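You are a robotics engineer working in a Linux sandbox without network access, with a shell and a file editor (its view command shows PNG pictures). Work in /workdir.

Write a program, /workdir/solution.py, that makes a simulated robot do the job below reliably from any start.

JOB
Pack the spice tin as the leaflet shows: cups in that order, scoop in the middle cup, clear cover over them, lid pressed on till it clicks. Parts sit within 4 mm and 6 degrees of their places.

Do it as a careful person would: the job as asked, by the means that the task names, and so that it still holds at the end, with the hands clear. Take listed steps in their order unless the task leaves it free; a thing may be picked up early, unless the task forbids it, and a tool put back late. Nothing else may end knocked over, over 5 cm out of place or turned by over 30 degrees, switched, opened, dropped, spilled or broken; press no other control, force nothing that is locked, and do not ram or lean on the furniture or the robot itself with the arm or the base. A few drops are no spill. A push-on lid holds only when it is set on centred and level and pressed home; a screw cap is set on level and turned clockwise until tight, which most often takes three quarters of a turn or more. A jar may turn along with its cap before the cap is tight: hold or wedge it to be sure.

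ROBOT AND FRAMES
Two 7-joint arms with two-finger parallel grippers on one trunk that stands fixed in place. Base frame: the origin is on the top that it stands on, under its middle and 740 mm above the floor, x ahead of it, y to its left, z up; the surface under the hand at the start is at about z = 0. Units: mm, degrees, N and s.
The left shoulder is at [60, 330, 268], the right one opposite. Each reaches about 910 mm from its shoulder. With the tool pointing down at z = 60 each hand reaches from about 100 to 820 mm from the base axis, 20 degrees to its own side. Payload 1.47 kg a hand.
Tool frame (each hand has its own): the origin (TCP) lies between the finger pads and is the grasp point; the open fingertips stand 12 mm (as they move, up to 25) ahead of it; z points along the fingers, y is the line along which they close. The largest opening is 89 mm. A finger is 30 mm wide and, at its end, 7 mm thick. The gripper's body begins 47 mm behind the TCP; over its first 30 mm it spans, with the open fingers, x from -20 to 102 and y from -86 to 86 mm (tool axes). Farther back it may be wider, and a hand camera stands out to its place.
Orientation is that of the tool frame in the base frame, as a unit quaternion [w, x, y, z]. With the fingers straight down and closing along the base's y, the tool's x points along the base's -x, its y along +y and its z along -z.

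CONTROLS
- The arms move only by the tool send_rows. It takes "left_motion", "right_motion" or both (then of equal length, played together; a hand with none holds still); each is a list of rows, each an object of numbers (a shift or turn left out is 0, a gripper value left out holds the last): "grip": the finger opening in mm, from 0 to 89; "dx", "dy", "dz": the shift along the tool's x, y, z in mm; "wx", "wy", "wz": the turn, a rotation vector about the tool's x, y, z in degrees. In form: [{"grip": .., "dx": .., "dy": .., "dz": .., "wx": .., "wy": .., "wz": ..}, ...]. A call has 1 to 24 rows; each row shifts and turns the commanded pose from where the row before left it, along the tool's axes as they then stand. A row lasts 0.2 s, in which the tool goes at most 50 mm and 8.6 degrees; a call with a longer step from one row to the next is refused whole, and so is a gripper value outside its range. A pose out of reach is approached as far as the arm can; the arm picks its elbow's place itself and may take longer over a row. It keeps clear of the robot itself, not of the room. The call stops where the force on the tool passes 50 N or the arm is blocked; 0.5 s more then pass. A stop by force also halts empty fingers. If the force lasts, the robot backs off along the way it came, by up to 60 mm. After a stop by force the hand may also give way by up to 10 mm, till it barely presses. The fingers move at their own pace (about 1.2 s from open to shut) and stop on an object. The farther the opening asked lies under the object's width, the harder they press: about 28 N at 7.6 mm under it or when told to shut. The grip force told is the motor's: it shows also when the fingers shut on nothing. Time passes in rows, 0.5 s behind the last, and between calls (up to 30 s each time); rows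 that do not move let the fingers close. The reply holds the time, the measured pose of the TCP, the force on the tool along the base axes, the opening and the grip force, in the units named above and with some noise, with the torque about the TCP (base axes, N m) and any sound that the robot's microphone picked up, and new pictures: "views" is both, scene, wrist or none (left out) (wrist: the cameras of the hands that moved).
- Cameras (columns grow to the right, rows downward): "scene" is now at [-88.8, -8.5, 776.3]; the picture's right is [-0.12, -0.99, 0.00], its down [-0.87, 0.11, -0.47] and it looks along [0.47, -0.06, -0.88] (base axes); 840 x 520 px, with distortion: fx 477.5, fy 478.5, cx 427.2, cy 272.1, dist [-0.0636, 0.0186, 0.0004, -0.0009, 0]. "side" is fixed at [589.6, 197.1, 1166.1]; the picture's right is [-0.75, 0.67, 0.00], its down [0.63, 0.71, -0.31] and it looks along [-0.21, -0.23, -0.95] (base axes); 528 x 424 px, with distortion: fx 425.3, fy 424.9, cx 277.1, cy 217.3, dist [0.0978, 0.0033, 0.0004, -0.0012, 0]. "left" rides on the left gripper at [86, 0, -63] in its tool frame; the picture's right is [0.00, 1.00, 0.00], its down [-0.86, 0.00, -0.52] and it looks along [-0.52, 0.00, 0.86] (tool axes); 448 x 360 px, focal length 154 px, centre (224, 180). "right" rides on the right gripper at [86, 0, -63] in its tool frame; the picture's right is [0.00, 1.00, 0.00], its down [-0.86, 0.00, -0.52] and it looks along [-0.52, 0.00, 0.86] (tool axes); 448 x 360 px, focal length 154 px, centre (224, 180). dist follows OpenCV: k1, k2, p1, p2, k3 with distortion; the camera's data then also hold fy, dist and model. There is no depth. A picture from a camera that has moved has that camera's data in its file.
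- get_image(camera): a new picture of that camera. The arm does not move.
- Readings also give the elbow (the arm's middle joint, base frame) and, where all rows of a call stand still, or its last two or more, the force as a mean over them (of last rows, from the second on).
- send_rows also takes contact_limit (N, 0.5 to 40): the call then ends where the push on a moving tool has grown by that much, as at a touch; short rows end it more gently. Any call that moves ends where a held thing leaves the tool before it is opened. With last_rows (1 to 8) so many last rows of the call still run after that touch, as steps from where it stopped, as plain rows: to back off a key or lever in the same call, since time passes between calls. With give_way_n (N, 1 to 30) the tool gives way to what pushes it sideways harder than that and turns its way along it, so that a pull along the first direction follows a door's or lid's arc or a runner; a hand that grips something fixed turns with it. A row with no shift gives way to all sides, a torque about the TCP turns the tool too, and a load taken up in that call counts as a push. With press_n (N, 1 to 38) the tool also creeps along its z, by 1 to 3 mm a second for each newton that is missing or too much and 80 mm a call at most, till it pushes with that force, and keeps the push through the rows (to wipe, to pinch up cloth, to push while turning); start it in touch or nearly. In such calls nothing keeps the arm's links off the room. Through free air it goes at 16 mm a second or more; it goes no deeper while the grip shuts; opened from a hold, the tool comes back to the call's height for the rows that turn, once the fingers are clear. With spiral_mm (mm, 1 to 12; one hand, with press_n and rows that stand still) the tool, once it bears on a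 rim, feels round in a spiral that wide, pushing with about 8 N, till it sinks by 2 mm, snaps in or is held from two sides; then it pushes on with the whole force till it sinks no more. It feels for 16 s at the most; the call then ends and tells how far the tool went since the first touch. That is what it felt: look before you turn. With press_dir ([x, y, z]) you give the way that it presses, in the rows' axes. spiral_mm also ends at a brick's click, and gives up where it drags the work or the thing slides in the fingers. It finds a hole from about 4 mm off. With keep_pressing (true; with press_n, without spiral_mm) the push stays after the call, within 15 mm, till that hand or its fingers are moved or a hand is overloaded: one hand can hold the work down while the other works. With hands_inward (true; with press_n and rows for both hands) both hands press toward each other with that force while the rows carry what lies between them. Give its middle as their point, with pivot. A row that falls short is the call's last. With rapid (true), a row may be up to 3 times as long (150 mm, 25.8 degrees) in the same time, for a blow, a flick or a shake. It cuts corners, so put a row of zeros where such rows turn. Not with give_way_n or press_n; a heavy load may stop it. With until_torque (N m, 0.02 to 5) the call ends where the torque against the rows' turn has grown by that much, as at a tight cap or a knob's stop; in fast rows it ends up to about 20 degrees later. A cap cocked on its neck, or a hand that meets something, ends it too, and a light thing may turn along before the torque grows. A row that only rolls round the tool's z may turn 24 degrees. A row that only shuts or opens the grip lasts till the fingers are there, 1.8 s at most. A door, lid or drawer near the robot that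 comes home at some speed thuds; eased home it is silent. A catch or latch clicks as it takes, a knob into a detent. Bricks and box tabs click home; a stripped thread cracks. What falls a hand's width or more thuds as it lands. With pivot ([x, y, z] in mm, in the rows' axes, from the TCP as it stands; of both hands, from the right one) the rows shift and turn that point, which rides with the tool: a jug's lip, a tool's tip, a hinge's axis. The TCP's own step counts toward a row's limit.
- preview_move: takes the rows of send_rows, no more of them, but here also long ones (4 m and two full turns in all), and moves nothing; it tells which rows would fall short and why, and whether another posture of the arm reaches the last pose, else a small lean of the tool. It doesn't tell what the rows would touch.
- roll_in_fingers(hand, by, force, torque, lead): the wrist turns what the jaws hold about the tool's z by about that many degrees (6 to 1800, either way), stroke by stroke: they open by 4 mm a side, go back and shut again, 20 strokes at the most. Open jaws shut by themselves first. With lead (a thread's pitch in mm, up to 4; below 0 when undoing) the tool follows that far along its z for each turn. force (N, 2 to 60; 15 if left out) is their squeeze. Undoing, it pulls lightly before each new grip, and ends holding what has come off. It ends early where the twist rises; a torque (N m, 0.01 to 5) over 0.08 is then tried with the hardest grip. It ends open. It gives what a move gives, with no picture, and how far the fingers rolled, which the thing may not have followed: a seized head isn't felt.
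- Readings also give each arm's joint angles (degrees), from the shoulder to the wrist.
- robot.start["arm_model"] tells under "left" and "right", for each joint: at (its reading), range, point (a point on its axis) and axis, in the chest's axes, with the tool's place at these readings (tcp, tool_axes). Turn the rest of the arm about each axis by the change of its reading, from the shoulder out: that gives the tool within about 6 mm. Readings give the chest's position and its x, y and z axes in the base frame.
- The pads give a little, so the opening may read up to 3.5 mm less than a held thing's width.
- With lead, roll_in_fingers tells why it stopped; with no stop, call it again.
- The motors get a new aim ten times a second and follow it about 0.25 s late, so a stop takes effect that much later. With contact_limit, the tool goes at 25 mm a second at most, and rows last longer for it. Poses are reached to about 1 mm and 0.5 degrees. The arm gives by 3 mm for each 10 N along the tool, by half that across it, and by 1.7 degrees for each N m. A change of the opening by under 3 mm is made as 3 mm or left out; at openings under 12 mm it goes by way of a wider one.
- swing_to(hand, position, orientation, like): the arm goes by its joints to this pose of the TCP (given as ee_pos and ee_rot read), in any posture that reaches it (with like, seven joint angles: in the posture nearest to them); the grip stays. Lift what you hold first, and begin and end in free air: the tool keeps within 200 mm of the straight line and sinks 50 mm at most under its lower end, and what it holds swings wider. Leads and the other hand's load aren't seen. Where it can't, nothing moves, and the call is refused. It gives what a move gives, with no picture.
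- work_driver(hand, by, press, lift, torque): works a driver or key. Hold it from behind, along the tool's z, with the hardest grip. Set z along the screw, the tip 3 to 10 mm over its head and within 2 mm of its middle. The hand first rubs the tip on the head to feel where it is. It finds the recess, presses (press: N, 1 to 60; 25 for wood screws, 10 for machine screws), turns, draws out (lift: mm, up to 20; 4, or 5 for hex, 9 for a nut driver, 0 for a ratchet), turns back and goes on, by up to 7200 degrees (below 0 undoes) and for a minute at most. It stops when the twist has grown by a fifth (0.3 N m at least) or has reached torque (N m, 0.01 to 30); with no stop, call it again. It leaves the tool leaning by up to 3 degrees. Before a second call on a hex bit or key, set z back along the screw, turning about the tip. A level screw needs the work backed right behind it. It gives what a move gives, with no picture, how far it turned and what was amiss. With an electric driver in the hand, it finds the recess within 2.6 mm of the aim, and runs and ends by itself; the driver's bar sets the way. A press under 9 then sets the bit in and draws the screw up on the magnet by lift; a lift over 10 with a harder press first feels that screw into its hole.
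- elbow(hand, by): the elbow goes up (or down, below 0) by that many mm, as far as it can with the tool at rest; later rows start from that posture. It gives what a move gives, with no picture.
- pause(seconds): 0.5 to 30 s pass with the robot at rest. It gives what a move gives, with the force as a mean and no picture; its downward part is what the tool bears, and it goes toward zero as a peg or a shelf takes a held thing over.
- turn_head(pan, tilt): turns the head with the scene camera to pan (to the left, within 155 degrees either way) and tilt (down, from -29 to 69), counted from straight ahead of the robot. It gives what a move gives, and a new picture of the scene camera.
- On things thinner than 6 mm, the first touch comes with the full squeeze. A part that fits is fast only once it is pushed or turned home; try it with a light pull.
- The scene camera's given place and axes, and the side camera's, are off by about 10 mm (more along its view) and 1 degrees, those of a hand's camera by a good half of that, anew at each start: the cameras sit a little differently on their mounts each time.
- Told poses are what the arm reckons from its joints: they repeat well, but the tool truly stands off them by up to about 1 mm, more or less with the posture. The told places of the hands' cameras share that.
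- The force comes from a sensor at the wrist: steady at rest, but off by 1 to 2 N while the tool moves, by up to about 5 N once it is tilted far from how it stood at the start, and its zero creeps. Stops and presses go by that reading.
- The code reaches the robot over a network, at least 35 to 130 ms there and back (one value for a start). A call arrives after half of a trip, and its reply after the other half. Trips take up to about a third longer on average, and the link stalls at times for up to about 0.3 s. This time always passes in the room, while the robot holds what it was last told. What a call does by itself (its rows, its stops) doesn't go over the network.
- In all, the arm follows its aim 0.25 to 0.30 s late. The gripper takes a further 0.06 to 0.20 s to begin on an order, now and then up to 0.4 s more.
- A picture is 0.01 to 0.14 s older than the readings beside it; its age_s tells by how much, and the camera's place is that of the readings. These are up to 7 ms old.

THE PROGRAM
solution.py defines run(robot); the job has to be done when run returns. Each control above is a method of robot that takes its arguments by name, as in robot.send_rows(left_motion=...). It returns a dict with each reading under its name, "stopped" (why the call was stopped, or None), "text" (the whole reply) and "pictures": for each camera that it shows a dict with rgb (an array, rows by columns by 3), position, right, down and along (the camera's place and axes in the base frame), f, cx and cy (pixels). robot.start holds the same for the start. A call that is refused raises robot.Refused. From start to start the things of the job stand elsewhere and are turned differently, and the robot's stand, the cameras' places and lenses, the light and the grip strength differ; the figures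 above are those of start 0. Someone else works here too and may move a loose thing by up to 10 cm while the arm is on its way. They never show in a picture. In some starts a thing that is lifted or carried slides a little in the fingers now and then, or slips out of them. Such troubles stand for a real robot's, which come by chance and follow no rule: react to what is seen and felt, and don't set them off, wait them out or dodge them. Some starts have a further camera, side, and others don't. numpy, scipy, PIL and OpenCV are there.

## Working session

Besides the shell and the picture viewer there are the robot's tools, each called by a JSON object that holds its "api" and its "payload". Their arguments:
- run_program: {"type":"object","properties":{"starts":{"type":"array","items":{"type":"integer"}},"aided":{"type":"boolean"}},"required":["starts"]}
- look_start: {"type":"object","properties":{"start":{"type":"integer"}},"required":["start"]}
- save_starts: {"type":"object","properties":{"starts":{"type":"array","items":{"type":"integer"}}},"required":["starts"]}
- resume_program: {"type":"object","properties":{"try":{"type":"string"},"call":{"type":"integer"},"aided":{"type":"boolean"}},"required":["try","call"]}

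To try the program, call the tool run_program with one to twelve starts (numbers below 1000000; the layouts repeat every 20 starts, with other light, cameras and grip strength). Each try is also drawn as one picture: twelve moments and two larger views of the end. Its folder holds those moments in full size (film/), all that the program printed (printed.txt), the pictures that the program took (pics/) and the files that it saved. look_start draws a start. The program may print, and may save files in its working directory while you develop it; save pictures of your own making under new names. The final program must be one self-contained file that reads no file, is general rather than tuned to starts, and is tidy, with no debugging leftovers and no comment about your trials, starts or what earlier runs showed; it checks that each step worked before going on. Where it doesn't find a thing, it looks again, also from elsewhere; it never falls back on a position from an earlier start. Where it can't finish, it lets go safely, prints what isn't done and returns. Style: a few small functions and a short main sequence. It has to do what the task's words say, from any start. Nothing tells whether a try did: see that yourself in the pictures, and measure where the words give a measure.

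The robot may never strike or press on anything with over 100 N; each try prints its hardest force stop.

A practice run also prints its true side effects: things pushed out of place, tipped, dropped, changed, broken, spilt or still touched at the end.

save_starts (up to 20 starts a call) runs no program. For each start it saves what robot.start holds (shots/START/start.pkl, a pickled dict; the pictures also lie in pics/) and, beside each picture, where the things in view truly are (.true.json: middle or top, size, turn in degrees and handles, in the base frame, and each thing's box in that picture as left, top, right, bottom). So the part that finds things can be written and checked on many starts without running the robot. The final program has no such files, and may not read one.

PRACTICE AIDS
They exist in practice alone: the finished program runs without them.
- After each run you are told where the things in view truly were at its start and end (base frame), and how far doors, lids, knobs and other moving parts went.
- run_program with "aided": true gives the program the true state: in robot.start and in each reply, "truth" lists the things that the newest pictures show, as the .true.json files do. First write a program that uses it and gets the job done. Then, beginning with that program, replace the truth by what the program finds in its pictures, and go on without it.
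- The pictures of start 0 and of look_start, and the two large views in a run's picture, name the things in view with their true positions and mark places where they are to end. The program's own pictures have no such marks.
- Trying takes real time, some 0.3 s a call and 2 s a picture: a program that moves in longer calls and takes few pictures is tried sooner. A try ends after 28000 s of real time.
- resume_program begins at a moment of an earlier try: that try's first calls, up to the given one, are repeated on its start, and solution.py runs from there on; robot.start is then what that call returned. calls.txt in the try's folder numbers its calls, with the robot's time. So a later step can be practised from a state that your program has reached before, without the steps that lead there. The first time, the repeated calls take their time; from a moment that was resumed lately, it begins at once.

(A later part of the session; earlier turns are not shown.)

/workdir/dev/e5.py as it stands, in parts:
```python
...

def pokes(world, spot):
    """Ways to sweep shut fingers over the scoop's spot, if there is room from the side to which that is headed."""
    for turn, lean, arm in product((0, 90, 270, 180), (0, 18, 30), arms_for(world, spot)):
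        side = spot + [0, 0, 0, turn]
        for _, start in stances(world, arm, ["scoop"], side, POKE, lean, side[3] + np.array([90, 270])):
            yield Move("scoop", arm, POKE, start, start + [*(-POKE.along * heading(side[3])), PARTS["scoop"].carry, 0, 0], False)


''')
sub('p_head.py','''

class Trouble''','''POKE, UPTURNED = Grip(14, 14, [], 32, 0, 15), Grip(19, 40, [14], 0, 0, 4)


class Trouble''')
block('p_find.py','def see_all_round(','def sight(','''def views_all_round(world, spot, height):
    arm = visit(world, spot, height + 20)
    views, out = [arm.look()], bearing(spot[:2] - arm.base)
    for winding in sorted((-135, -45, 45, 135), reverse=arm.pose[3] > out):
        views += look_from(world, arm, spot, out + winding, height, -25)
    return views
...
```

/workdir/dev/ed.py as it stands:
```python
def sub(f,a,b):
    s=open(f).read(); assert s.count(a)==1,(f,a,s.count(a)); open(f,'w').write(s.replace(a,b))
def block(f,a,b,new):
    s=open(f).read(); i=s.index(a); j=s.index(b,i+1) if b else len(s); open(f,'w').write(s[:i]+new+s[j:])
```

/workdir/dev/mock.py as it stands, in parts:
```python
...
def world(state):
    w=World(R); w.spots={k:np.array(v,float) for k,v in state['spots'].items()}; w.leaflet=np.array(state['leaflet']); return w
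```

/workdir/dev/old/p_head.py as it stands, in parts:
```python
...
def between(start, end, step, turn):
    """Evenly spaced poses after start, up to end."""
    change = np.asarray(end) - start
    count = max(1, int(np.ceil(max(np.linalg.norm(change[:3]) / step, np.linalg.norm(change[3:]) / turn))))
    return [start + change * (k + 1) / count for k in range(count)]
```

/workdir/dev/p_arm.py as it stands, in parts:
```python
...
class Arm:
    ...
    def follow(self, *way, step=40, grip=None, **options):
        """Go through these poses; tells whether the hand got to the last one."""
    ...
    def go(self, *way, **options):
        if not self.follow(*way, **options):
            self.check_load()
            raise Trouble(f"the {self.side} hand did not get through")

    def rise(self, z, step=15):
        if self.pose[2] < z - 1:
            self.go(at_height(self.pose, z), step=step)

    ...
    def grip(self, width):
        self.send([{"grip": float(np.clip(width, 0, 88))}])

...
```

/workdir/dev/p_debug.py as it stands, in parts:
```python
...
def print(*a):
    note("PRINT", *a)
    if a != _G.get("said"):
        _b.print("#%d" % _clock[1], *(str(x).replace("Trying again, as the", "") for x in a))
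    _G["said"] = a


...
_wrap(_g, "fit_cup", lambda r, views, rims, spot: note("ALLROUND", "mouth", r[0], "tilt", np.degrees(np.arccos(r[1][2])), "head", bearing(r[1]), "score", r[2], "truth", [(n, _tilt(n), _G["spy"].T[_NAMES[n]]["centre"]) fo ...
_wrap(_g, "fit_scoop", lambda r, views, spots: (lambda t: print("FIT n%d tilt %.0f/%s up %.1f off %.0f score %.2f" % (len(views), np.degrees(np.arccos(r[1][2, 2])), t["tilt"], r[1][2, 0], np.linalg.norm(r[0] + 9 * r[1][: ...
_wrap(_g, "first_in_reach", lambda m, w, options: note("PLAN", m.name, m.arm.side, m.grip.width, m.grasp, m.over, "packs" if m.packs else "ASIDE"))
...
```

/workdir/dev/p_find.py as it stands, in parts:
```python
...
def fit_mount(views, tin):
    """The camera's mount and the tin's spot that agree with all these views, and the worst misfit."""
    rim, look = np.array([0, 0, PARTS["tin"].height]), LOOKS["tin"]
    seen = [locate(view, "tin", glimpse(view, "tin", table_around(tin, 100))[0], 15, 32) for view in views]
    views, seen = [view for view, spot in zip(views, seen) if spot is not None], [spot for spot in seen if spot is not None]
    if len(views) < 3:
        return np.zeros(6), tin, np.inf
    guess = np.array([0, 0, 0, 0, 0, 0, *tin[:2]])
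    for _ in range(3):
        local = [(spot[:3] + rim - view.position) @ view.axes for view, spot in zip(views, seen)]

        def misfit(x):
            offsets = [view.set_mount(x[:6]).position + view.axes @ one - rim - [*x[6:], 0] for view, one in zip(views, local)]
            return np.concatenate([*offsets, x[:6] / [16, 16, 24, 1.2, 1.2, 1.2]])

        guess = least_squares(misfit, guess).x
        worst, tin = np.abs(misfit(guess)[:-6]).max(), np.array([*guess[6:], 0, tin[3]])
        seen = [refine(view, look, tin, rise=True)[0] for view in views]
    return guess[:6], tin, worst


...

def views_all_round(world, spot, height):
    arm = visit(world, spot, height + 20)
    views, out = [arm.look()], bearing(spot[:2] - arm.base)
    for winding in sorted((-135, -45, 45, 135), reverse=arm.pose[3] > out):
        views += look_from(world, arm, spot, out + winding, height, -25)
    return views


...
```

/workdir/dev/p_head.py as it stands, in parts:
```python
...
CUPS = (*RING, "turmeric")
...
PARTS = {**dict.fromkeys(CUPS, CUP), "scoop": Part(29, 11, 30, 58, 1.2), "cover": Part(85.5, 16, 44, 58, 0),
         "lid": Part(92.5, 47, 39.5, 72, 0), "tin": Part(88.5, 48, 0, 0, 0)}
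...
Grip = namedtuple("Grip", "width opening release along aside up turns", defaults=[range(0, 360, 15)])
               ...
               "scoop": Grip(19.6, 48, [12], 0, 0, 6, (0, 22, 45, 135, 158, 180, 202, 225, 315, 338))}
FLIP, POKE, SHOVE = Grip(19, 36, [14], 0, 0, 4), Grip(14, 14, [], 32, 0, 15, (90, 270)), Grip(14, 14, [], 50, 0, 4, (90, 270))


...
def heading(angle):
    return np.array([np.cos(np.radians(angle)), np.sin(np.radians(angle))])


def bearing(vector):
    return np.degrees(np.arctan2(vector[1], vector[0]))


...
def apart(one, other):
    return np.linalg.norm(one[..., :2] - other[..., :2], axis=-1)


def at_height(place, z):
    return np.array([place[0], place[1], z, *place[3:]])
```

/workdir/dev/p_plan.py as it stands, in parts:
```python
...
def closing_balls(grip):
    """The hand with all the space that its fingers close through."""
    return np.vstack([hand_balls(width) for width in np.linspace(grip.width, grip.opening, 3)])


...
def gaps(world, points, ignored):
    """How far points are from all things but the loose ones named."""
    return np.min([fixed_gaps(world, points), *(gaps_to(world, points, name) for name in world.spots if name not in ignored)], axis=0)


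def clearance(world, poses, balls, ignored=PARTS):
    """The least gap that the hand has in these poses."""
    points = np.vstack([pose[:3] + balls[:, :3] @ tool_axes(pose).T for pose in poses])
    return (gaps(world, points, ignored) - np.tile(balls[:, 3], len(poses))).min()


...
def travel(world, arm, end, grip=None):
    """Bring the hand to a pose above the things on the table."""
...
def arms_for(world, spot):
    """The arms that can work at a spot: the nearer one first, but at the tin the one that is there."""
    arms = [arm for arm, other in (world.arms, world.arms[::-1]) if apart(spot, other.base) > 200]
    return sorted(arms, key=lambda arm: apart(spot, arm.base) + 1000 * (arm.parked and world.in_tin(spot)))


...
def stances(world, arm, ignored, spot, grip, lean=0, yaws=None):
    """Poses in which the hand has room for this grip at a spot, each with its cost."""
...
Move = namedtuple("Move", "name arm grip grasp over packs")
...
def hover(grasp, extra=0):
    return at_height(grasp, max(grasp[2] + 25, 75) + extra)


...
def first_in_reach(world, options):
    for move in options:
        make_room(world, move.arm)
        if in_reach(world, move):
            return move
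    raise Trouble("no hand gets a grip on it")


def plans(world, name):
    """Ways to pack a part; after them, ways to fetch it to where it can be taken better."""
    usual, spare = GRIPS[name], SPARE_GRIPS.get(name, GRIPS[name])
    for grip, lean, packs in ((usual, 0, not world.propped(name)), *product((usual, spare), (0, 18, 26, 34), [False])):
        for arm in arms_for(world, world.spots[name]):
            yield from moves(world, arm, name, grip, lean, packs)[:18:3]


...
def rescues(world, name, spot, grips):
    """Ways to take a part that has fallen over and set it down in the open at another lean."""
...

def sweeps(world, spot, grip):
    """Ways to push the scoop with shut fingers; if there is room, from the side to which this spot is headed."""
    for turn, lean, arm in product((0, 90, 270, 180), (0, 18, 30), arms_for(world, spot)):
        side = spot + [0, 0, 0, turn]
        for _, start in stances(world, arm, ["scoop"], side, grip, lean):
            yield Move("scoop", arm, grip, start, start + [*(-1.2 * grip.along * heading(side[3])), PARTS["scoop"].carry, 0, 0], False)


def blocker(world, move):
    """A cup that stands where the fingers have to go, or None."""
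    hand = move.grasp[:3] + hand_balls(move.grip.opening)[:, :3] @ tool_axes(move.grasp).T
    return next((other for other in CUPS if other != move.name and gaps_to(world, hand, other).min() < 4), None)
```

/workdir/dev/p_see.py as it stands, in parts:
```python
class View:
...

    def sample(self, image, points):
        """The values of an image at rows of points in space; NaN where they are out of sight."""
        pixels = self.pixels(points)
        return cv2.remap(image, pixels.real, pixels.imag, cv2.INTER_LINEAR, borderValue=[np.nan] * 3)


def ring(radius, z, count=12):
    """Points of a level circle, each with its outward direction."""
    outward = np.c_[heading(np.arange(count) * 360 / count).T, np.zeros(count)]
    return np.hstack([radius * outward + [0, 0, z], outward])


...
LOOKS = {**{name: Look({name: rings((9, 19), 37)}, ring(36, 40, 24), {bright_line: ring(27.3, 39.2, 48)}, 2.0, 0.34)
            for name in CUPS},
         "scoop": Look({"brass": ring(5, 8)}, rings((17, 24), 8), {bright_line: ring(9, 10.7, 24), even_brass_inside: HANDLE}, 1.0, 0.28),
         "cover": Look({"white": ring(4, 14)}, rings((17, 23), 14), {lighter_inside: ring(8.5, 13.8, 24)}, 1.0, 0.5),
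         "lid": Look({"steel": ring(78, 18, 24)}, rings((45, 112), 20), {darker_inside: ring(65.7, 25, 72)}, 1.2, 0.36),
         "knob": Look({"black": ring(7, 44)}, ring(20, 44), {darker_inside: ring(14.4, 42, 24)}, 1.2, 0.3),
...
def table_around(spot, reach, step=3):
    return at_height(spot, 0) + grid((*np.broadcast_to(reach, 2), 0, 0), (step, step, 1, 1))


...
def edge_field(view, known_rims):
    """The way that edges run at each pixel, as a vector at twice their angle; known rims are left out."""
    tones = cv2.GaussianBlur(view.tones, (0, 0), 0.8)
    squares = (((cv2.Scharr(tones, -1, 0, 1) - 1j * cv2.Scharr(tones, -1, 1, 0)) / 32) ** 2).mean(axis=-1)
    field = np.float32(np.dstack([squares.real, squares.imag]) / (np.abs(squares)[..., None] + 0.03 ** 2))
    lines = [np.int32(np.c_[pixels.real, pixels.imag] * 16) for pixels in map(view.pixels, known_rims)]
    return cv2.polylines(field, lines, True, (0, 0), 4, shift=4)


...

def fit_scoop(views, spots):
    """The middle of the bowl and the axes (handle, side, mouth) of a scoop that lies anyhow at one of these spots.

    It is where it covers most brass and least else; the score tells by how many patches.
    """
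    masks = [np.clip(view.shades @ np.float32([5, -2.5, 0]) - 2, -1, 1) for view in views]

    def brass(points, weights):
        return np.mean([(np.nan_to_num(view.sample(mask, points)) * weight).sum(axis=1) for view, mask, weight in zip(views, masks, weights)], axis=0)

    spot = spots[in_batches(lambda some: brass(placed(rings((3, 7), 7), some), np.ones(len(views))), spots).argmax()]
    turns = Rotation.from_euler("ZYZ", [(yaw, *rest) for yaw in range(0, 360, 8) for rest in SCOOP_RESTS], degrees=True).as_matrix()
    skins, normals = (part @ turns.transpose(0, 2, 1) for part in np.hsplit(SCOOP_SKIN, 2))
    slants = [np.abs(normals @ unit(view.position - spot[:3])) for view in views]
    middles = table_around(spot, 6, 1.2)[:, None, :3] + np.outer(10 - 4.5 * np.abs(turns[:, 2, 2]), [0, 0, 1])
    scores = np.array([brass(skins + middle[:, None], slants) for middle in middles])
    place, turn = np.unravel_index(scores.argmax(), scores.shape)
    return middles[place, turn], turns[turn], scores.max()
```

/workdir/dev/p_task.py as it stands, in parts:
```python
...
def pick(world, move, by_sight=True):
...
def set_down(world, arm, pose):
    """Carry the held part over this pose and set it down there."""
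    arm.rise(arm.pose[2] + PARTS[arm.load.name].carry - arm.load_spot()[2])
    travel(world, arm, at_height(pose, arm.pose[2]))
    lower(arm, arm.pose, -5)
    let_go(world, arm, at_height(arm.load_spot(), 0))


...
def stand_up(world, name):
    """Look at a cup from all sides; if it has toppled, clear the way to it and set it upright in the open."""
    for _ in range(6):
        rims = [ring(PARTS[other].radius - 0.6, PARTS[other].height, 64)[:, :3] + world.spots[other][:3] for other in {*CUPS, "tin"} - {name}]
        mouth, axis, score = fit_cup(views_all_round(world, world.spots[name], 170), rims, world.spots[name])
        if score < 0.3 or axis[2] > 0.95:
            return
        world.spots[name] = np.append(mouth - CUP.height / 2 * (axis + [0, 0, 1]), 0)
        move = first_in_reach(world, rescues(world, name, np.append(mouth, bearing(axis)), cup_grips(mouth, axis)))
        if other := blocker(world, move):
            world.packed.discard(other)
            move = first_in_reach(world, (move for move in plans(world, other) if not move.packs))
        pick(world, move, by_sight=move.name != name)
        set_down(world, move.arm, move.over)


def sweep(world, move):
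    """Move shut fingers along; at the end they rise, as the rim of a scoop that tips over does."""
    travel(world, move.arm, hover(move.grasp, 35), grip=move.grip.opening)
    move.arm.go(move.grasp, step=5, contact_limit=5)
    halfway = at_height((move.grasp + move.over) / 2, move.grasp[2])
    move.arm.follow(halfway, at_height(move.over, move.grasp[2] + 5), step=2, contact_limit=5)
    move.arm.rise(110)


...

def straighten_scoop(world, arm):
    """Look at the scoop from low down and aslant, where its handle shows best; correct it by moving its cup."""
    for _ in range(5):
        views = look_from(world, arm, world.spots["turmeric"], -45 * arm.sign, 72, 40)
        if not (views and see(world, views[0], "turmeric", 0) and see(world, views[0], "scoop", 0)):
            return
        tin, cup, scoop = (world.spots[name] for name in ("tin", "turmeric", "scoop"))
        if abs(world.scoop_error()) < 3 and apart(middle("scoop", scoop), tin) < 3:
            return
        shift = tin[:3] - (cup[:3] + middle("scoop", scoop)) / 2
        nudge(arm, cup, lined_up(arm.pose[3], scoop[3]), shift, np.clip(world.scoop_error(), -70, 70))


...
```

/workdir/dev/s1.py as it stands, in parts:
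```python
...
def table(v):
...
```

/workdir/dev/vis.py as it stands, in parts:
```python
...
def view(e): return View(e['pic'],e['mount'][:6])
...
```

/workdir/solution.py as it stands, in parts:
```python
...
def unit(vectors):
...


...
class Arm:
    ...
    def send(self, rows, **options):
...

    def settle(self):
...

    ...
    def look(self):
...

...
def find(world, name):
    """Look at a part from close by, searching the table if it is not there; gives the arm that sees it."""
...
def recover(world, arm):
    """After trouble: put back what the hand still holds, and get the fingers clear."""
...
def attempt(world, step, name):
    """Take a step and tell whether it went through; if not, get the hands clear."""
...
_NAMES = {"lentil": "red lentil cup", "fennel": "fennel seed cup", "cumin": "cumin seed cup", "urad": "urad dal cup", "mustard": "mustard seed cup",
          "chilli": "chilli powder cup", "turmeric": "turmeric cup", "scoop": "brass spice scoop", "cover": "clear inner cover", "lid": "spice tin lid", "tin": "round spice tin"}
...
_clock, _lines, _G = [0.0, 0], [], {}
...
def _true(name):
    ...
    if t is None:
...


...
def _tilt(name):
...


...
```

```bash
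cd /workdir; grep -E "PLAN|FIT|TRUTH|PRINT|STOPPED|HEARD" runs/058_start69/notes.txt | sed 's/array//g; s/  */ /g' | cut -c1-190 | head -150
```

```text
 544.0 #15 PRINT FIT n5 tilt 0/0 up 0.0 off 1 score 41.10
 548.0 #20 PLAN scoop right 19.6 [413.6 -81.8 32.3 -55.4 0. ] [ 420. -109. 90.3 90. 0. ] ASIDE
 607.1 #58 PRINT DROP 0 90 [378.0, -35.0, 8.0]
 623.2 #73 PRINT FIT n5 tilt 90/90 up -0.3 off 2 score 28.26
 640.1 #89 PRINT FIT n5 tilt 180/90 up -0.0 off 3 score 22.71
 640.1 #90 PLAN scoop right 14 [402.1 -80.9 29. 36. 0. ] [366.9 -32.4 87. 36. 0. ] ASIDE
 657.6 #96 TRUTH moved brass spice scoop [378.0, -36.0, 8.0] [379.0, -40.0, 9.0] 33.0 25.0
 675.9 #111 PRINT FIT n5 tilt nan/50 up 0.0 off 4 score 32.51
 675.9 #112 PLAN scoop right 14 [385.7 -92.2 29. 16. 0. ] [369.2 -34.5 87. 16. 0. ] ASIDE
 730.5 #142 PRINT FIT n5 tilt 180/51 up -0.0 off 4 score 34.80
 749.4 #150 PLAN scoop right 14 [421.3 -37.4 30.6 -78. 30. ] [362.6 -49.9 88.6 -78. 30. ] ASIDE
 764.3 #154 TRUTH moved round spice tin [340.0, 50.0, 24.0] [329.0, 53.0, 24.0] -90.0 -96.0
 764.3 #154 TRUTH moved brass spice scoop [380.0, -41.0, 9.0] [363.0, -43.0, 6.0] 18.0 24.0
 766.7 #155 TRUTH moved round spice tin [329.0, 53.0, 24.0] [323.0, 55.0, 24.0] -96.0 -100.0
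 766.7 #155 TRUTH moved brass spice scoop [363.0, -43.0, 6.0] [356.0, -44.0, 6.0] 24.0 30.0
 784.8 #171 PRINT FIT n5 tilt nan/0 up 0.0 off 2 score 25.61
 803.0 #179 PLAN scoop right 14 [369.9 -93.8 29. 24. 0. ] [345.5 -39. 87. 24. 0. ] ASIDE
 817.3 #183 TRUTH moved brass spice scoop [356.0, -44.0, 6.0] [352.0, -34.0, 7.0] 30.0 31.0
 821.8 #186 TRUTH moved brass spice scoop [352.0, -33.0, 7.0] [357.0, -43.0, 6.0] 30.0 30.0
 839.0 #201 PRINT FIT n5 tilt 0/0 up 0.0 off 2 score 27.25
 857.5 #209 PLAN scoop right 14 [377.7 -89.3 29. 32. 0. ] [345.9 -38.4 87. 32. 0. ] ASIDE
 873.8 #213 TRUTH moved brass spice scoop [357.0, -43.0, 6.0] [351.0, -33.0, 6.0] 30.0 27.0
 875.7 #214 TRUTH moved round spice tin [320.0, 58.0, 24.0] [319.0, 62.0, 24.0] -101.0 -102.0
 875.7 #214 TRUTH moved brass spice scoop [351.0, -33.0, 6.0] [350.0, -30.0, 5.0] 27.0 23.0
 896.8 #231 PRINT FIT n5 tilt 180/0 up -0.0 off 1 score 33.22
 914.8 #239 PLAN scoop right 14 [371.7 -75.3 29. 36. 0. ] [336.5 -26.8 87. 36. 0. ] ASIDE
 951.0 #260 PRINT FIT n5 tilt 0/0 up 0.0 off 1 score 33.52
 969.3 #268 PLAN scoop right 14 [370.1 -77.3 29. 32. 0. ] [338.3 -26.4 87. 32. 0. ] ASIDE
 983.5 #272 TRUTH moved brass spice scoop [350.0, -30.0, 6.0] [347.0, -28.0, 6.0] 27.0 24.0
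 986.5 #274 TRUTH moved brass spice scoop [348.0, -27.0, 6.0] [350.0, -31.0, 6.0] 27.0 24.0
1004.1 #289 PRINT FIT n5 tilt nan/0 up 0.0 off 2 score 32.64
1022.6 #297 PLAN scoop right 14 [364.3 -80.6 29. 24. 0. ] [339.9 -25.8 87. 24. 0. ] ASIDE
1036.4 #301 TRUTH moved brass spice scoop [350.0, -31.0, 6.0] [348.0, -27.0, 6.0] 24.0 23.0
1039.5 #303 TRUTH moved brass spice scoop [348.0, -27.0, 6.0] [356.0, -39.0, 6.0] 24.0 20.0
1056.7 #318 PRINT FIT n5 tilt nan/0 up 0.0 off 2 score 24.47
1075.0 #326 PLAN scoop right 14 [363.3 -90.2 29. 16. 0. ] [346.8 -32.5 87. 16. 0. ] ASIDE
1089.2 #330 TRUTH moved brass spice scoop [356.0, -39.0, 6.0] [353.0, -27.0, 6.0] 20.0 20.0
1093.9 #333 TRUTH moved brass spice scoop [353.0, -27.0, 8.0] [358.0, -40.0, 6.0] 24.0 23.0
1095.2 #336 PRINT test trouble no hand gets a grip on it
1115.7 #354 PRINT FIT n5 tilt nan/0 up 0.0 off 2 score 28.71
1133.8 #362 PLAN scoop right 14 [364.7 -91.4 29. 16. 0. ] [348.2 -33.7 87. 16. 0. ] ASIDE
1148.1 #366 TRUTH moved brass spice scoop [358.0, -40.0, 6.0] [353.0, -26.0, 6.0] 23.0 26.0
1153.1 #369 TRUTH moved brass spice scoop [353.0, -26.0, 8.0] [359.0, -37.0, 6.0] 25.0 30.0
1170.4 #384 PRINT FIT n5 tilt 0/0 up 0.0 off 2 score 27.85
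1188.9 #392 PLAN scoop right 14 [379.4 -84.1 29. 32. 0. ] [347.6 -33.2 87. 32. 0. ] ASIDE
1203.6 #396 TRUTH moved brass spice scoop [359.0, -37.0, 6.0] [352.0, -25.0, 6.0] 30.0 23.0
1208.8 #399 TRUTH moved brass spice scoop [351.0, -24.0, 8.0] [355.0, -31.0, 6.0] 25.0 25.0
1227.0 #414 PRINT FIT n5 tilt nan/0 up 0.0 off 1 score 29.72
1245.3 #422 PLAN scoop right 14 [368.5 -80.6 29. 24. 0. ] [344. -25.8 87. 24. 0. ] ASIDE
1259.6 #426 TRUTH moved brass spice scoop [355.0, -31.0, 6.0] [351.0, -23.0, 6.0] 25.0 26.0
1264.2 #429 TRUTH moved brass spice scoop [351.0, -23.0, 8.0] [354.0, -30.0, 6.0] 24.0 26.0
1281.5 #444 PRINT FIT n5 tilt nan/0 up 0.0 off 2 score 25.96
1299.8 #452 PLAN scoop right 14 [367.3 -80.6 29. 24. 0. ] [342.8 -25.8 87. 24. 0. ] ASIDE
1314.2 #456 TRUTH moved brass spice scoop [354.0, -30.0, 6.0] [351.0, -22.0, 7.0] 26.0 25.0
1318.7 #459 TRUTH moved brass spice scoop [350.0, -22.0, 7.0] [356.0, -31.0, 6.0] 25.0 23.0
1336.1 #474 PRINT FIT n5 tilt nan/0 up 0.0 off 1 score 23.57
1354.6 #482 PLAN scoop right 14 [369.3 -80.6 29. 24. 0. ] [344.8 -25.8 87. 24. 0. ] ASIDE
1369.0 #486 TRUTH moved brass spice scoop [356.0, -31.0, 6.0] [352.0, -22.0, 6.0] 23.0 20.0
1373.7 #489 TRUTH moved brass spice scoop [352.0, -22.0, 8.0] [356.0, -28.0, 6.0] 18.0 21.0
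1390.9 #504 PRINT FIT n5 tilt nan/0 up 0.0 off 144 score 17.64
1432.4 #527 PRINT FIT n5 tilt 0/0 up 0.0 off 145 score 13.28
1432.4 #528 PLAN scoop right 14 [223.2 114.9 29. 60. 0. ] [275.2 84.9 87. 60. 0. ] ASIDE
1442.5 #532 PRINT Trying again, as the right hand did not get through.
1472.4 #549 PRINT test trouble no hand gets a grip on it
1490.1 #567 PRINT FIT n5 tilt nan/0 up 0.0 off 2 score 30.57
1509.0 #575 PLAN scoop right 14 [398.3 -18.8 29.6 -74. 18. ] [340.6 -35.4 87.6 -74. 18. ] ASIDE
1523.2 #579 TRUTH moved brass spice scoop [356.0, -28.0, 6.0] [330.0, -37.0, 6.0] 21.0 25.0
1525.8 #580 TRUTH moved round spice tin [315.0, 70.0, 24.0] [309.0, 71.0, 24.0] -102.0 -106.0
1525.8 #580 TRUTH moved brass spice scoop [330.0, -37.0, 6.0] [308.0, -45.0, 6.0] 25.0 39.0
1558.7 #603 PRINT FIT n5 tilt 180/0 up -0.0 off 1 score 31.07
1577.3 #611 PLAN scoop right 14 [337.2 -86.3 29. 44. 0. ] [295.5 -43.1 87. 44. 0. ] ASIDE
1592.3 #615 TRUTH moved brass spice scoop [308.0, -45.0, 6.0] [297.0, -34.0, 6.0] 39.0 29.0
1594.9 #616 TRUTH moved brass spice scoop [297.0, -34.0, 6.0] [287.0, -22.0, 6.0] 29.0 2.0
1596.9 #617 TRUTH moved brass spice scoop [287.0, -22.0, 6.0] [286.0, -34.0, 6.0] 2.0 -6.0
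1614.5 #632 PRINT FIT n5 tilt 0/0 up 0.0 off 2 score 18.68
1614.5 #633 PLAN scoop right 14 [271.9 -82.6 29. -8. 0. ] [280.3 -23.2 87. -8. 0. ] ASIDE
1633.7 #638 TRUTH moved brass spice scoop [286.0, -34.0, 6.0] [288.0, -23.0, 6.0] -6.0 -8.0
1636.8 #640 TRUTH moved brass spice scoop [288.0, -23.0, 6.0] [286.0, -32.0, 6.0] -8.0 -12.0
1652.8 #655 PRINT FIT n5 tilt 0/0 up 0.0 off 3 score 21.03
1652.8 #656 PLAN scoop right 14 [ 326.8 -46.8 29.6 -106. 18. ] [ 269.1 -30.3 87.6 -106. 18. ] ASIDE
1676.5 #662 TRUTH moved brass spice scoop [286.0, -32.0, 6.0] [258.0, -24.0, 6.0] -12.0 -12.0
1679.1 #663 TRUTH moved round spice tin [308.0, 72.0, 24.0] [305.0, 75.0, 24.0] -107.0 -110.0
1679.1 #663 TRUTH moved brass spice scoop [258.0, -24.0, 6.0] [237.0, -18.0, 6.0] -12.0 -5.0
1696.7 #679 PRINT FIT n5 tilt 0/0 up 0.0 off 3 score 31.24
1700.6 #684 PLAN scoop right 19.6 [228.1 -19.5 31. 40.8 0. ] [200. -50. 89. 32. 0.] ASIDE
1713.2 #692 TRUTH moved brass spice scoop [237.0, -18.0, 6.0] [238.0, -14.0, 6.0] -5.0 21.0
1742.3 #714 PRINT DROP 3 0 [208.0, -39.0, 6.0]
1760.1 #729 PRINT FIT n5 tilt 0/0 up 0.0 off 2 score 24.67
1763.8 #734 PLAN scoop right 19.6 [208.6 -41. 32.3 106.5 0. ] [186.8 -48.4 90.3 69.5 0. ] ASIDE
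1782.1 #748 TRUTH moved brass spice scoop [156.0, 87.0, 6.0] [155.0, 83.0, 6.0] 129.0 133.0
1808.2 #769 PRINT DROP 4 180 [155.0, 83.0, 6.0]
1827.2 #785 PRINT FIT n5 tilt 180/180 up -0.0 off 2 score 38.51
1855.6 #806 PRINT FIT n5 tilt 180/180 up -0.0 off 1 score 34.52
1872.5 #814 PLAN scoop right 19 [160.2 77. 29.8 132. 20. ] [139.7 61. 94.9 105. -58. ] ASIDE
1931.0 #845 PRINT FIT n3 tilt 90/90 up 1.0 off 1 score 22.55
1931.0 #846 PLAN scoop left 14 [ 128.5 110.7 40. -166. 0. ] [ 137.8 73.5 98. -166. 0. ] ASIDE
1946.1 #850 TRUTH moved brass spice scoop [133.0, 80.0, 18.0] [138.0, 58.0, 6.0] -168.0 -93.0
1961.0 #861 PRINT FIT n3 tilt 0/0 up 0.0 off 1 score 33.12
1964.5 #866 PLAN scoop left 19.6 [138.1 57.6 32.3 -94.5 0. ] [ 136.8 61.6 90.3 -110.5 0. ] ASIDE
2011.4 #902 PRINT DROP 5 0 [166.0, 68.0, 6.0]
2020.9 #911 PRINT FIT n3 tilt 0/0 up 0.0 off 1 score 41.81
2024.4 #916 PLAN scoop left 19.6 [166.2 67.1 32.3 -77.3 0. ] [ 136.8 71.6 90.3 -110.5 0. ] ASIDE
2043.7 #930 TRUTH moved brass spice scoop [201.0, 98.0, 6.0] [198.0, 102.0, 6.0] 56.0 51.0
2071.6 #951 PRINT DROP 6 180 [202.0, 105.0, 6.0]
2090.1 #966 PRINT FIT n5 tilt 180/180 up -0.0 off 1 score 38.78
2090.1 #967 PLAN scoop left 14 [ 158. 127.7 29. -128. 0. ] [ 205.3 90.8 87. -128. 0. ] ASIDE
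2109.2 #972 TRUTH moved brass spice scoop [202.0, 105.0, 6.0] [213.0, 97.0, 6.0] 54.0 62.0
2129.4 #990 PRINT FIT n5 tilt 180/180 up -0.0 off 3 score 43.49
2129.4 #991 PLAN scoop left 14 [ 163.9 105.3 29. -112. 0. ] [ 219.5 82.8 87. -112. 0. ] ASIDE
2147.0 #996 TRUTH moved brass spice scoop [212.0, 97.0, 6.0] [215.0, 96.0, 6.0] 66.0 64.0
2150.1 #998 TRUTH moved brass spice scoop [215.0, 96.0, 6.0] [214.0, 99.0, 6.0] 64.0 71.0
2166.4 #1013 PRINT FIT n5 tilt 180/180 up -0.0 off 1 score 45.33
2166.4 #1014 PLAN scoop left 14 [ 163.7 101.4 29. -104. 0. ] [ 221.9 86.9 87. -104. 0. ] ASIDE
2186.8 #1021 TRUTH moved brass spice scoop [216.0, 98.0, 6.0] [212.0, 100.0, 6.0] 67.0 74.0
2204.7 #1037 PRINT FIT n5 tilt 180/180 up -0.0 off 2 score 45.16
2204.7 #1038 PLAN scoop left 14 [ 162.5 102.2 29. -104. 0. ] [ 220.7 87.7 87. -104. 0. ] ASIDE
2222.3 #1043 TRUTH moved brass spice scoop [212.0, 100.0, 6.0] [216.0, 99.0, 6.0] 74.0 71.0
2225.3 #1045 TRUTH moved brass spice scoop [216.0, 99.0, 6.0] [208.0, 107.0, 6.0] 73.0 74.0
2241.7 #1060 PRINT FIT n5 tilt 180/180 up -0.0 off 2 score 40.12
2252.2 #1067 PLAN scoop right 14 [217.2 146.4 29.6 166. 18. ] [202.6 88.1 87.6 166. 18. ] ASIDE
2271.7 #1072 TRUTH moved brass spice scoop [208.0, 107.0, 6.0] [205.0, 92.0, 6.0] 74.0 71.0
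2274.3 #1073 TRUTH moved brass spice scoop [205.0, 92.0, 6.0] [202.0, 73.0, 6.0] 71.0 64.0
2309.1 #1097 PRINT FIT n5 tilt 180/180 up -0.0 off 2 score 32.99
2309.1 #1098 PLAN scoop left 14 [ 154.5 88.4 29. -120. 0. ] [ 206.5 58.4 87. -120. 0. ] ASIDE
2323.3 #1102 TRUTH moved brass spice scoop [202.0, 73.0, 6.0] [216.0, 65.0, 6.0] 64.0 72.0
2325.3 #1103 TRUTH moved brass spice scoop [216.0, 65.0, 6.0] [218.0, 62.0, 6.0] 72.0 77.0
2344.9 #1120 PRINT FIT n5 tilt 180/180 up -0.0 off 2 score 36.10
2344.9 #1121 PLAN scoop left 14 [ 168.5 63. 29. -104. 0. ] [ 226.7 48.5 87. -104. 0. ] ASIDE
2364.8 #1128 TRUTH moved brass spice scoop [219.0, 60.0, 6.0] [213.0, 64.0, 6.0] 78.0 80.0
2382.2 #1143 PRINT FIT n5 tilt 180/180 up -0.0 off 1 score 35.22
2382.2 #1144 PLAN scoop left 14 [162.5 59. 29. -96. 0. ] [222.2 52.7 87. -96. 0. ] ASIDE
2399.9 #1149 TRUTH moved brass spice scoop [213.0, 64.0, 6.0] [219.0, 63.0, 6.0] 80.0 80.0
2403.0 #1151 TRUTH moved brass spice scoop [219.0, 63.0, 6.0] [217.0, 66.0, 6.0] 80.0 82.0
2419.8 #1166 PRINT FIT n5 tilt 180/180 up -0.0 off 2 score 35.83
2419.8 #1167 PLAN scoop left 14 [166.5 60.2 29. -96. 0. ] [226.2 53.9 87. -96. 0. ] ASIDE
2439.9 #1174 TRUTH moved brass spice scoop [220.0, 66.0, 6.0] [212.0, 67.0, 6.0] 83.0 84.0
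2457.2 #1189 PRINT FIT n5 tilt 180/180 up -0.0 off 1 score 35.28
2457.2 #1190 PLAN scoop left 14 [161.3 62.2 29. -96. 0. ] [221. 55.9 87. -96. 0. ] ASIDE
2474.9 #1195 TRUTH moved brass spice scoop [212.0, 67.0, 6.0] [221.0, 66.0, 6.0] 84.0 84.0
2478.0 #1197 TRUTH moved brass spice scoop [221.0, 66.0, 6.0] [216.0, 68.0, 6.0] 84.0 82.0
2479.4 #1200 PRINT test trouble no hand gets a grip on it
2499.4 #1218 PRINT FIT n5 tilt 180/180 up -0.0 off 2 score 36.37
2499.4 #1219 PLAN scoop left 14 [165.9 62.8 29. -96. 0. ] [225.6 56.5 87. -96. 0. ] ASIDE
2517.0 #1224 TRUTH moved brass spice scoop [216.0, 68.0, 6.0] [222.0, 67.0, 6.0] 82.0 83.0
2520.0 #1226 TRUTH moved brass spice scoop [223.0, 67.0, 6.0] [214.0, 67.0, 6.0] 83.0 80.0
2537.4 #1241 PRINT FIT n5 tilt 180/180 up -0.0 off 1 score 34.30
2537.4 #1242 PLAN scoop left 14 [163.9 62.8 29. -96. 0. ] [223.6 56.5 87. -96. 0. ] ASIDE
2555.3 #1247 TRUTH moved brass spice scoop [214.0, 67.0, 6.0] [224.0, 67.0, 6.0] 80.0 79.0
2575.2 #1264 PRINT FIT n5 tilt 90/180 up 1.0 off 153 score 32.47
2592.2 #1280 PRINT FIT n5 tilt 90/180 up 0.7 off 10 score 16.60
```

```bash
cd /workdir; head -3 runs/058_start69/calls.txt | cut -c1-200; wc -l runs/058_start69/calls.txt; awk 'NR==448||NR==449||NR==506||NR==507' runs/058_start69/calls.txt | cut -c1-200; cat dev/ed.py; cat dev/s48.py; cat dev/build.sh
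```

```text
1 1.2 s send_rows
2 2.8 s send_rows
3 7.3 s swing_to
2061 runs/058_start69/calls.txt
448 529.1 s send_rows
449 529.2 s preview_move
506 607.2 s get_image
507 607.3 s preview_move
def sub(f,a,b):
    s=open(f).read(); assert s.count(a)==1,(f,a,s.count(a)); open(f,'w').write(s.replace(a,b))
def block(f,a,b,new):
    s=open(f).read(); i=s.index(a); j=s.index(b,i+1) if b else len(s); open(f,'w').write(s[:i]+new+s[j:])
from vis import *
import time
for b,L in runs(*sys.argv[1:]):
    G=[]
    for e in L:
        if e['cam'] not in('left','right'): continue
        z=e['state'][e['cam']+'_ee_pos'][2]
        if abs(z-132.3)<2: G.append([e])
        elif abs(z-100)<2 and G and e['call']-G[-1][-1]['call']<9: G[-1].append(e)
    for g in G:
        t=g[-1]['T']['scoop']; t0=time.time(); sp=table_around(g[0]['spots']['scoop'],150,2); sp=sp[apart(sp,g[0]['spots']['tin'])>88.5]
        bowl,ax,sc=fit_scoop([view(e) for e in g],sp)
        print(b[-3:],g[-1]['call'],len(g),'tilt %.0f/%s up %.1f yaw %.0f/%.0f off %.1f score %.1f  %.1fs'%(np.degrees(np.arccos(ax[2,2])),t['tilt'],ax[2,0],bearing(ax[:,0]),t['yaw'],np.linalg.norm(bowl+9*ax[:,0]-t['centre']),sc,time.time()-t0))
#!/bin/bash
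cd /workdir/dev
cat p_head.py p_see.py p_arm.py p_plan.py p_find.py p_task.py > ../solution.py
[ "$1" = debug ] && cat p_debug.py >> ../solution.py
python -c "exec(open('/workdir/solution.py').read())" && wc -l ../solution.py
```

```bash
cd /workdir/dev; cat > e1.py <<'EOF'
from ed import *
sub('p_head.py','''FLIP, POKE, SHOVE = Grip(19, 36, [14], 0, 0, 4), Grip(14, 14, [], 32, 0, 15, (90, 270)), Grip(14, 14, [], 50, 0, 4, (90, 270))
''','''FLIP, TONGS, POKE = Grip(19, 36, [14], 0, 0, 4), Grip(10, 66, [14], 10, 0, 4), Grip(14, 14, [], 32, 0, 15, (90, 270))
''')
block('p_plan.py','def sweeps(','def blocker(','''def pokes(world, spot):
    """Ways to tip over the scoop that lies on its side, by a push at its mouth; it needs room to fall."""
    push = np.array([*-heading(spot[3]), 0, 0, 0])
    for lean, arm in product((0, 18, 30), arms_for(world, spot)):
        for _, start in stances(world, arm, ["scoop"], spot, POKE, lean):
            if clearance(world, between([start, start + 65 * push], 8, 90), closing_balls(POKE), ["scoop"]) > 2:
                yield Move("scoop", arm, POKE, start, at_height(start + 38 * push, start[2] + PARTS["scoop"].carry), False)


def scoop_rescues(world, spot, upright):
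    """Ways to roll the scoop from its mouth to its side or from there to its foot; after them, to lay it in the open."""
    if upright == -1:
        yield from rescues(world, "scoop", spot, [(FLIP, 0, 20, -58), (FLIP, 180, -45, 34), (FLIP, 0, 34, -45)])
    if upright == 0:
        yield from pokes(world, spot)
    for lean, turn in product((0, 18, 30), range(0, 360, 15)):
        yield from rescues(world, "scoop", spot + [0, 0, 0, turn], [(TONGS, 0, lean, lean)])


''')
block('p_task.py','def sweep(','def straighten_scoop(','''def poke(world, move):
    """Move shut fingers along; at the end they rise, as the rim of the scoop does when it tips."""
    travel(world, move.arm, hover(move.grasp, 35), grip=move.grip.opening)
    move.arm.go(move.grasp, step=5, contact_limit=5)
    halfway = at_height((move.grasp + move.over) / 2, move.grasp[2])
    move.arm.follow(halfway, at_height(move.over, move.grasp[2] + 5), step=2, contact_limit=3)
    move.arm.rise(110)


def turn_up(world, name):
    """Look at the scoop from all sides; if it has fallen, get it onto its foot where a hand can take it."""
    for _ in range(7):
        before = world.spots[name]
        bowl, axes, score = fit_scoop(views_all_round(world, before, 100), rim(world, "tin"), before)
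        if score < 8:
            return
        upright = round(axes[2, 2])
        world.spots[name] = spot = np.array([*bowl[:2], 0, bearing(axes[:, 0 if upright else 2])])
        if upright == 1 and any(plans(world, name)):
            return
        if apart(spot, before) < 60:
            move = first_in_reach(world, scoop_rescues(world, spot, upright))
            if move.grip is POKE:
                poke(world, move)
            else:
                pick(world, move, by_sight=False)
                set_down(world, move.arm, move.over)


''')
sub('p_task.py','''        rims = [ring(PARTS[other].radius - 0.6, PARTS[other].height, 64)[:, :3] + world.spots[other][:3] for other in {*CUPS, "tin"} - {name}]
''','''        rims = [rim(world, other) for other in {*CUPS, "tin"} - {name}]
''')
sub('p_find.py','''def views_all_round(''','''def rim(world, name):
    return ring(PARTS[name].radius - 0.6, PARTS[name].height, 64)[:, :3] + world.spots[name][:3]


def views_all_round(''')
sub('p_find.py','''    rim, look = np.array([0, 0, PARTS["tin"].height]), LOOKS["tin"]''','''    top, look = np.array([0, 0, PARTS["tin"].height]), LOOKS["tin"]''')
sub('p_find.py','(spot[:3] + rim - view.position)','(spot[:3] + top - view.position)')
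sub('p_find.py','view.axes @ one - rim - ','view.axes @ one - top - ')
sub('p_see.py','''    def sample(self''','''    def polygon(self, points):
        """The pixels of a line in space, in sixteenths."""
        pixels = 16 * self.pixels(points)
        return np.int32(np.c_[pixels.real, pixels.imag])

    def sample(self''')
sub('p_see.py','''    lines = [np.int32(np.c_[pixels.real, pixels.imag] * 16) for pixels in map(view.pixels, known_rims)]
    return cv2.polylines(field, lines, True, (0, 0), 4, shift=4)
''','''    return cv2.polylines(field, [view.polygon(points) for points in known_rims], True, (0, 0), 4, shift=4)
''')
sub('p_see.py','''def fit_scoop(views, spots):
    """The middle of the bowl and the axes (handle, side, mouth) of a scoop that lies anyhow at one of these spots.

    It is where it covers most brass and least else; the score tells by how many patches.
    """
    masks = [np.clip(view.shades @ np.float32([5, -2.5, 0]) - 2, -1, 1) for view in views]
''','''def brass_mask(view, tin_rim):
    """1 where brass shows, -1 where something else does, and 0 where the tin hides the table."""
    return cv2.fillPoly(np.clip(view.shades @ np.float32([5, -2.5, 0]) - 2, -1, 1), [view.polygon(tin_rim)], 0, shift=4)


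def fit_scoop(views, tin_rim, spot):
    """The middle of the bowl and the axes (handle, side, mouth) of a scoop that lies anyhow near a spot.

    It is where it covers most brass and least else; the score tells by how many patches.
    """
    masks, spots = [brass_mask(view, tin_rim) for view in views], table_around(spot, 150, 2)
''')
sub('p_debug.py','lambda r, views, spots: (lambda t: print("FIT n%d tilt %.0f/%s up %.1f off %.0f score %.2f" % (len(views), np.degrees(np.arccos(r[1][2, 2]))','lambda r, views, *a: (lambda t: print("FIT n%d tilt %.0f/%s up %.1f off %.0f score %.0f" % (len(views), np.degrees(np.arccos(np.clip(r[1][2, 2], -1, 1)))')
sub('s48.py',"sp=table_around(g[0]['spots']['scoop'],150,2); sp=sp[apart(sp,g[0]['spots']['tin'])>88.5]","tr=ring(88,48,64)[:,:3]+g[0]['spots']['tin'][:3]")
sub('s48.py',"fit_scoop([view(e) for e in g],sp)","fit_scoop([view(e) for e in g],tr,g[0]['spots']['scoop'])")
sub('s48.py',"np.arccos(ax[2,2])","np.arccos(np.clip(ax[2,2],-1,1))")
EOF
python e1.py && ./build.sh debug && cat vis.py | head -50; python s48.py 058*
```

```text
1338 ../solution.py
import sys,glob,os; sys.path.insert(0,'/workdir/dev')
import data as _d
from data import load,mont,NAMES
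exec(open('/workdir/dev/p_head.py').read()+open('/workdir/dev/p_see.py').read())
np.set_printoptions(suppress=True,precision=2,linewidth=170)
def runs(*pats):
    for pat in pats:
      for d in sorted(glob.glob('/workdir/runs/'+pat)):
        b=os.path.basename(d)
        if not os.path.exists(d+'/log.pkl'): continue
        if b<'013': yield from _d.runs(b); continue
        L=load(d+'/log.pkl'); T={}
        for e in L:
            T.update(e['truth']); e['T']={k:T[v] for k,v in NAMES.items() if v in T}; e['T']['leaflet']=T.get('leaflet'); e['mount']=e['used']; e['run']=b
        yield b,L
def tspot(t,name): 
    return np.array([*(t['centre'][:2]-(9*heading(t['yaw']) if name=='scoop' else 0*heading(0))),t['foot_top_z'][0],t['yaw'] if name=='scoop' else 0.])
def view(e): return View(e['pic'],e['mount'][:6])
def tyaw(e): return Rotation.from_quat(np.roll(e['state'][e['cam']+'_ee_rot'],-1)).as_euler('ZYX',degrees=True)[0]
def px(v,P):
    q=(P-v.position)@v.axes; return q[:,:2]/q[:,2:]*v.picture['f']+[v.picture['cx'],v.picture['cy']]
def crop(e,v,P,k,size=240,marks=()):
    c=px(v,np.array([P[:3]]))[0]; s=size/(2*k)
    M=np.array([[-s,0,size/2+s*c[0]],[0,-s,size/2+s*c[1]]]); im=cv2.warpAffine(np.ascontiguousarray(e['pic']['rgb'][:,:,::-1]),M,(size,size),flags=cv2.INTER_CUBIC)
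    for Q,col in marks:
        for u in px(v,Q): cv2.circle(im,tuple(int(round(x)) for x in M@[*u,1]),1,col,-1)
    return im
t69 15 5 tilt 0/0 up 0.0 yaw 128/126 off 1.1 score 41.1  1.3s
t69 73 5 tilt 90/90 up -0.3 yaw 42/40 off 2.1 score 27.9  1.5s
t69 89 5 tilt 180/90 up -0.0 yaw 36/40 off 3.2 score 15.3  1.5s
t69 111 5 tilt 0/50 up 0.0 yaw 16/25 off 4.3 score 27.7  1.4s
t69 142 5 tilt 0/51 up 0.0 yaw 8/18 off 3.9 score 28.6  1.3s
t69 171 5 tilt 180/0 up -0.0 yaw 36/30 off 2.4 score 27.9  1.3s
t69 201 5 tilt 0/0 up 0.0 yaw 24/30 off 2.4 score 26.6  1.1s
t69 231 5 tilt 180/0 up -0.0 yaw 36/23 off 2.4 score 17.0  1.3s
t69 260 5 tilt 180/0 up -0.0 yaw 44/27 off 2.2 score 13.4  1.2s
t69 289 5 tilt 180/0 up -0.0 yaw 36/24 off 2.6 score 12.9  1.1s
t69 318 5 tilt 0/0 up 0.0 yaw 16/20 off 2.1 score 16.7  1.0s
t69 354 5 tilt 0/0 up 0.0 yaw 16/23 off 1.8 score 23.4  1.1s
t69 384 5 tilt 0/0 up 0.0 yaw 24/30 off 2.6 score 23.1  1.2s
t69 414 5 tilt 0/0 up 0.0 yaw 16/25 off 1.6 score 16.8  1.2s
t69 444 5 tilt 180/0 up -0.0 yaw 36/26 off 2.5 score 13.2  1.4s
t69 474 5 tilt 0/0 up 0.0 yaw 16/23 off 2.4 score 11.5  1.3s
t69 504 5 tilt 180/0 up -0.0 yaw 36/21 off 2.3 score 12.3  1.4s
t69 527 5 tilt 0/0 up 0.0 yaw 64/21 off 130.8 score 19.5  1.4s
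t69 567 5 tilt 0/0 up 0.0 yaw 16/21 off 2.6 score 31.3  1.4s
t69 632 5 tilt 0/0 up 0.0 yaw -8/-6 off 1.9 score 23.9  1.4s
t69 655 5 tilt 0/0 up 0.0 yaw -16/-12 off 2.5 score 26.7  1.4s
t69 679 5 tilt 0/0 up 0.0 yaw -8/-5 off 2.6 score 31.5  1.6s
t69 729 5 tilt 0/0 up 0.0 yaw -72/-74 off 2.3 score 24.7  1.4s
t69 785 5 tilt 180/180 up -0.0 yaw 132/133 off 2.1 score 38.5  1.4s
t69 806 5 tilt 180/180 up -0.0 yaw 132/133 off 1.3 score 34.5  1.2s
t69 845 3 tilt 90/90 up 1.0 yaw -166/-168 off 1.5 score 22.5  0.8s
t69 861 3 tilt 0/0 up 0.0 yaw -88/-93 off 1.2 score 33.1  0.9s
t69 911 3 tilt 0/0 up 0.0 yaw -80/-75 off 1.4 score 41.8  0.8s
t69 966 5 tilt 180/180 up -0.0 yaw 52/54 off 1.4 score 39.6  1.2s
t69 990 5 tilt 180/180 up -0.0 yaw 68/66 off 1.9 score 38.0  1.3s
t69 1013 5 tilt 180/180 up -0.0 yaw 68/71 off 2.1 score 37.0  1.2s
t69 1037 5 tilt 180/180 up -0.0 yaw 76/74 off 1.3 score 37.0  1.3s
t69 1060 5 tilt 180/180 up -0.0 yaw 76/74 off 1.8 score 35.5  1.1s
t69 1097 5 tilt 180/180 up -0.0 yaw 60/64 off 1.9 score 36.1  1.3s
t69 1120 5 tilt 180/180 up -0.0 yaw 76/77 off 2.4 score 30.5  1.4s
t69 1143 5 tilt 180/180 up -0.0 yaw 84/80 off 1.2 score 29.7  1.3s
t69 1166 5 tilt 180/180 up -0.0 yaw 84/82 off 2.6 score 29.2  1.1s
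t69 1189 5 tilt 180/180 up -0.0 yaw 84/84 off 0.7 score 30.4  1.4s
t69 1218 5 tilt 180/180 up -0.0 yaw 84/82 off 1.7 score 29.4  1.6s
t69 1241 5 tilt 180/180 up -0.0 yaw 84/80 off 1.2 score 29.0  1.7s
t69 1264 5 tilt 180/180 up -0.0 yaw 84/81 off 1.9 score 27.3  1.6s
t69 1280 5 tilt 180/180 up -0.0 yaw 76/81 off 135.9 score 8.7  1.3s
t69 1296 5 tilt 180/180 up -0.0 yaw 84/81 off 1.7 score 29.8  1.2s
t69 1319 5 tilt 180/180 up -0.0 yaw 84/86 off 1.2 score 28.2  1.2s
t69 1342 5 tilt 180/180 up -0.0 yaw 84/83 off 1.5 score 29.6  1.4s
t69 1365 5 tilt 180/180 up -0.0 yaw 84/81 off 1.4 score 26.0  1.2s
t69 1395 5 tilt 180/180 up -0.0 yaw 84/81 off 1.1 score 34.4  1.4s
t69 1417 5 tilt 180/180 up -0.0 yaw 84/85 off 1.8 score 37.6  1.3s
t69 1440 5 tilt 180/180 up -0.0 yaw 84/85 off 1.6 score 37.1  1.5s
t69 1463 5 tilt 180/180 up -0.0 yaw 84/85 off 1.7 score 36.2  1.5s
t69 1486 5 tilt 180/180 up -0.0 yaw 84/86 off 2.0 score 33.0  1.4s
t69 1510 5 tilt 180/180 up -0.0 yaw 100/102 off 1.0 score 31.1  1.6s
t69 1533 5 tilt 180/180 up -0.0 yaw 100/97 off 0.8 score 29.9  1.5s
t69 1556 5 tilt 180/180 up -0.0 yaw 100/97 off 0.8 score 34.4  1.3s
t69 1580 5 tilt 180/180 up -0.0 yaw 100/96 off 1.8 score 31.8  1.4s
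t69 1604 5 tilt 180/180 up -0.0 yaw 92/91 off 1.6 score 33.5  1.2s
```

```bash
cd /workdir/dev; cat > e2.py <<'EOF'
from ed import *
block('p_plan.py','def pokes(','def blocker(','''def pokes(world, spot):
    """Ways to tip over the scoop that lies on its side, by a push at its mouth."""
    for lean, arm in product((0, 18, 30), arms_for(world, spot)):
        for _, start in stances(world, arm, ["scoop"], spot, POKE, lean):
            end = start - [*(38 * heading(spot[3])), 0, 0, 0]
            if clearance(world, [end], closing_balls(POKE), ["scoop"]) > 5:
                yield Move("scoop", arm, POKE, start, at_height(end, end[2] + PARTS["scoop"].carry), False)


def scoop_rescues(world, spot, upright):
    """Ways to roll the scoop from its mouth to its side or on to its foot; if it has no room, to lay it in the open."""
    if upright < 1 and gaps(world, spot[None], ["scoop"]) > 32:
        flips = [(FLIP, 0, 20, -58), (FLIP, 180, -45, 34), (FLIP, 0, 34, -45)]
        yield from rescues(world, "scoop", spot, flips) if upright else pokes(world, spot)
    for lean, turn in product((0, 18, 30), range(0, 360, 15)):
        yield from rescues(world, "scoop", spot + [0, 0, 0, turn], [(TONGS, 0, lean, lean)])


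''')
EOF
python e2.py; cat > x_flip.py <<'EOF'


def resumed(world):
    rng = np.random.default_rng(int(world.robot.start["t"] * 10) + SEED)
    for k in range(ROUNDS):
        try:
            find(world, "scoop")
            move = first_in_reach(world, (m for m in plans(world, "scoop") if not m.packs))
            pick(world, move)
            arm = move.arm
            tin = world.spots["tin"]
            near = move.over.copy()
            if k % 2 == 0:
                near[:2] = tin[:2] + 108 * unit(near[:2] - tin[:2])
            travel(world, arm, near)
            arm.follow(at_height(arm.pose, 100) + [0, 0, 0, rng.uniform(-30, 30), rng.uniform(-20, 20)])
            arm.send([{"dx": rng.uniform(-8, 8), "dy": rng.uniform(-8, 8), "grip": 34.}] * 2)
            arm.settle()
            recover(world, arm)
            arm.look()
            print("DROP", k, _tilt("scoop"), _G["spy"].T[_NAMES["scoop"]]["centre"], round(float(apart(_true("scoop"), tin))))
        except Trouble as t:
            print("test trouble", t)
            for arm in world.arms:
                if not arm.parked:
                    recover(world, arm)
        attempt(world, turn_up, "scoop")


SEED, ROUNDS = 1, 3
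EOF
./build.sh debug; cat x_res.py x_flip.py >> ../solution.py
```

```text
1337 ../solution.py
```

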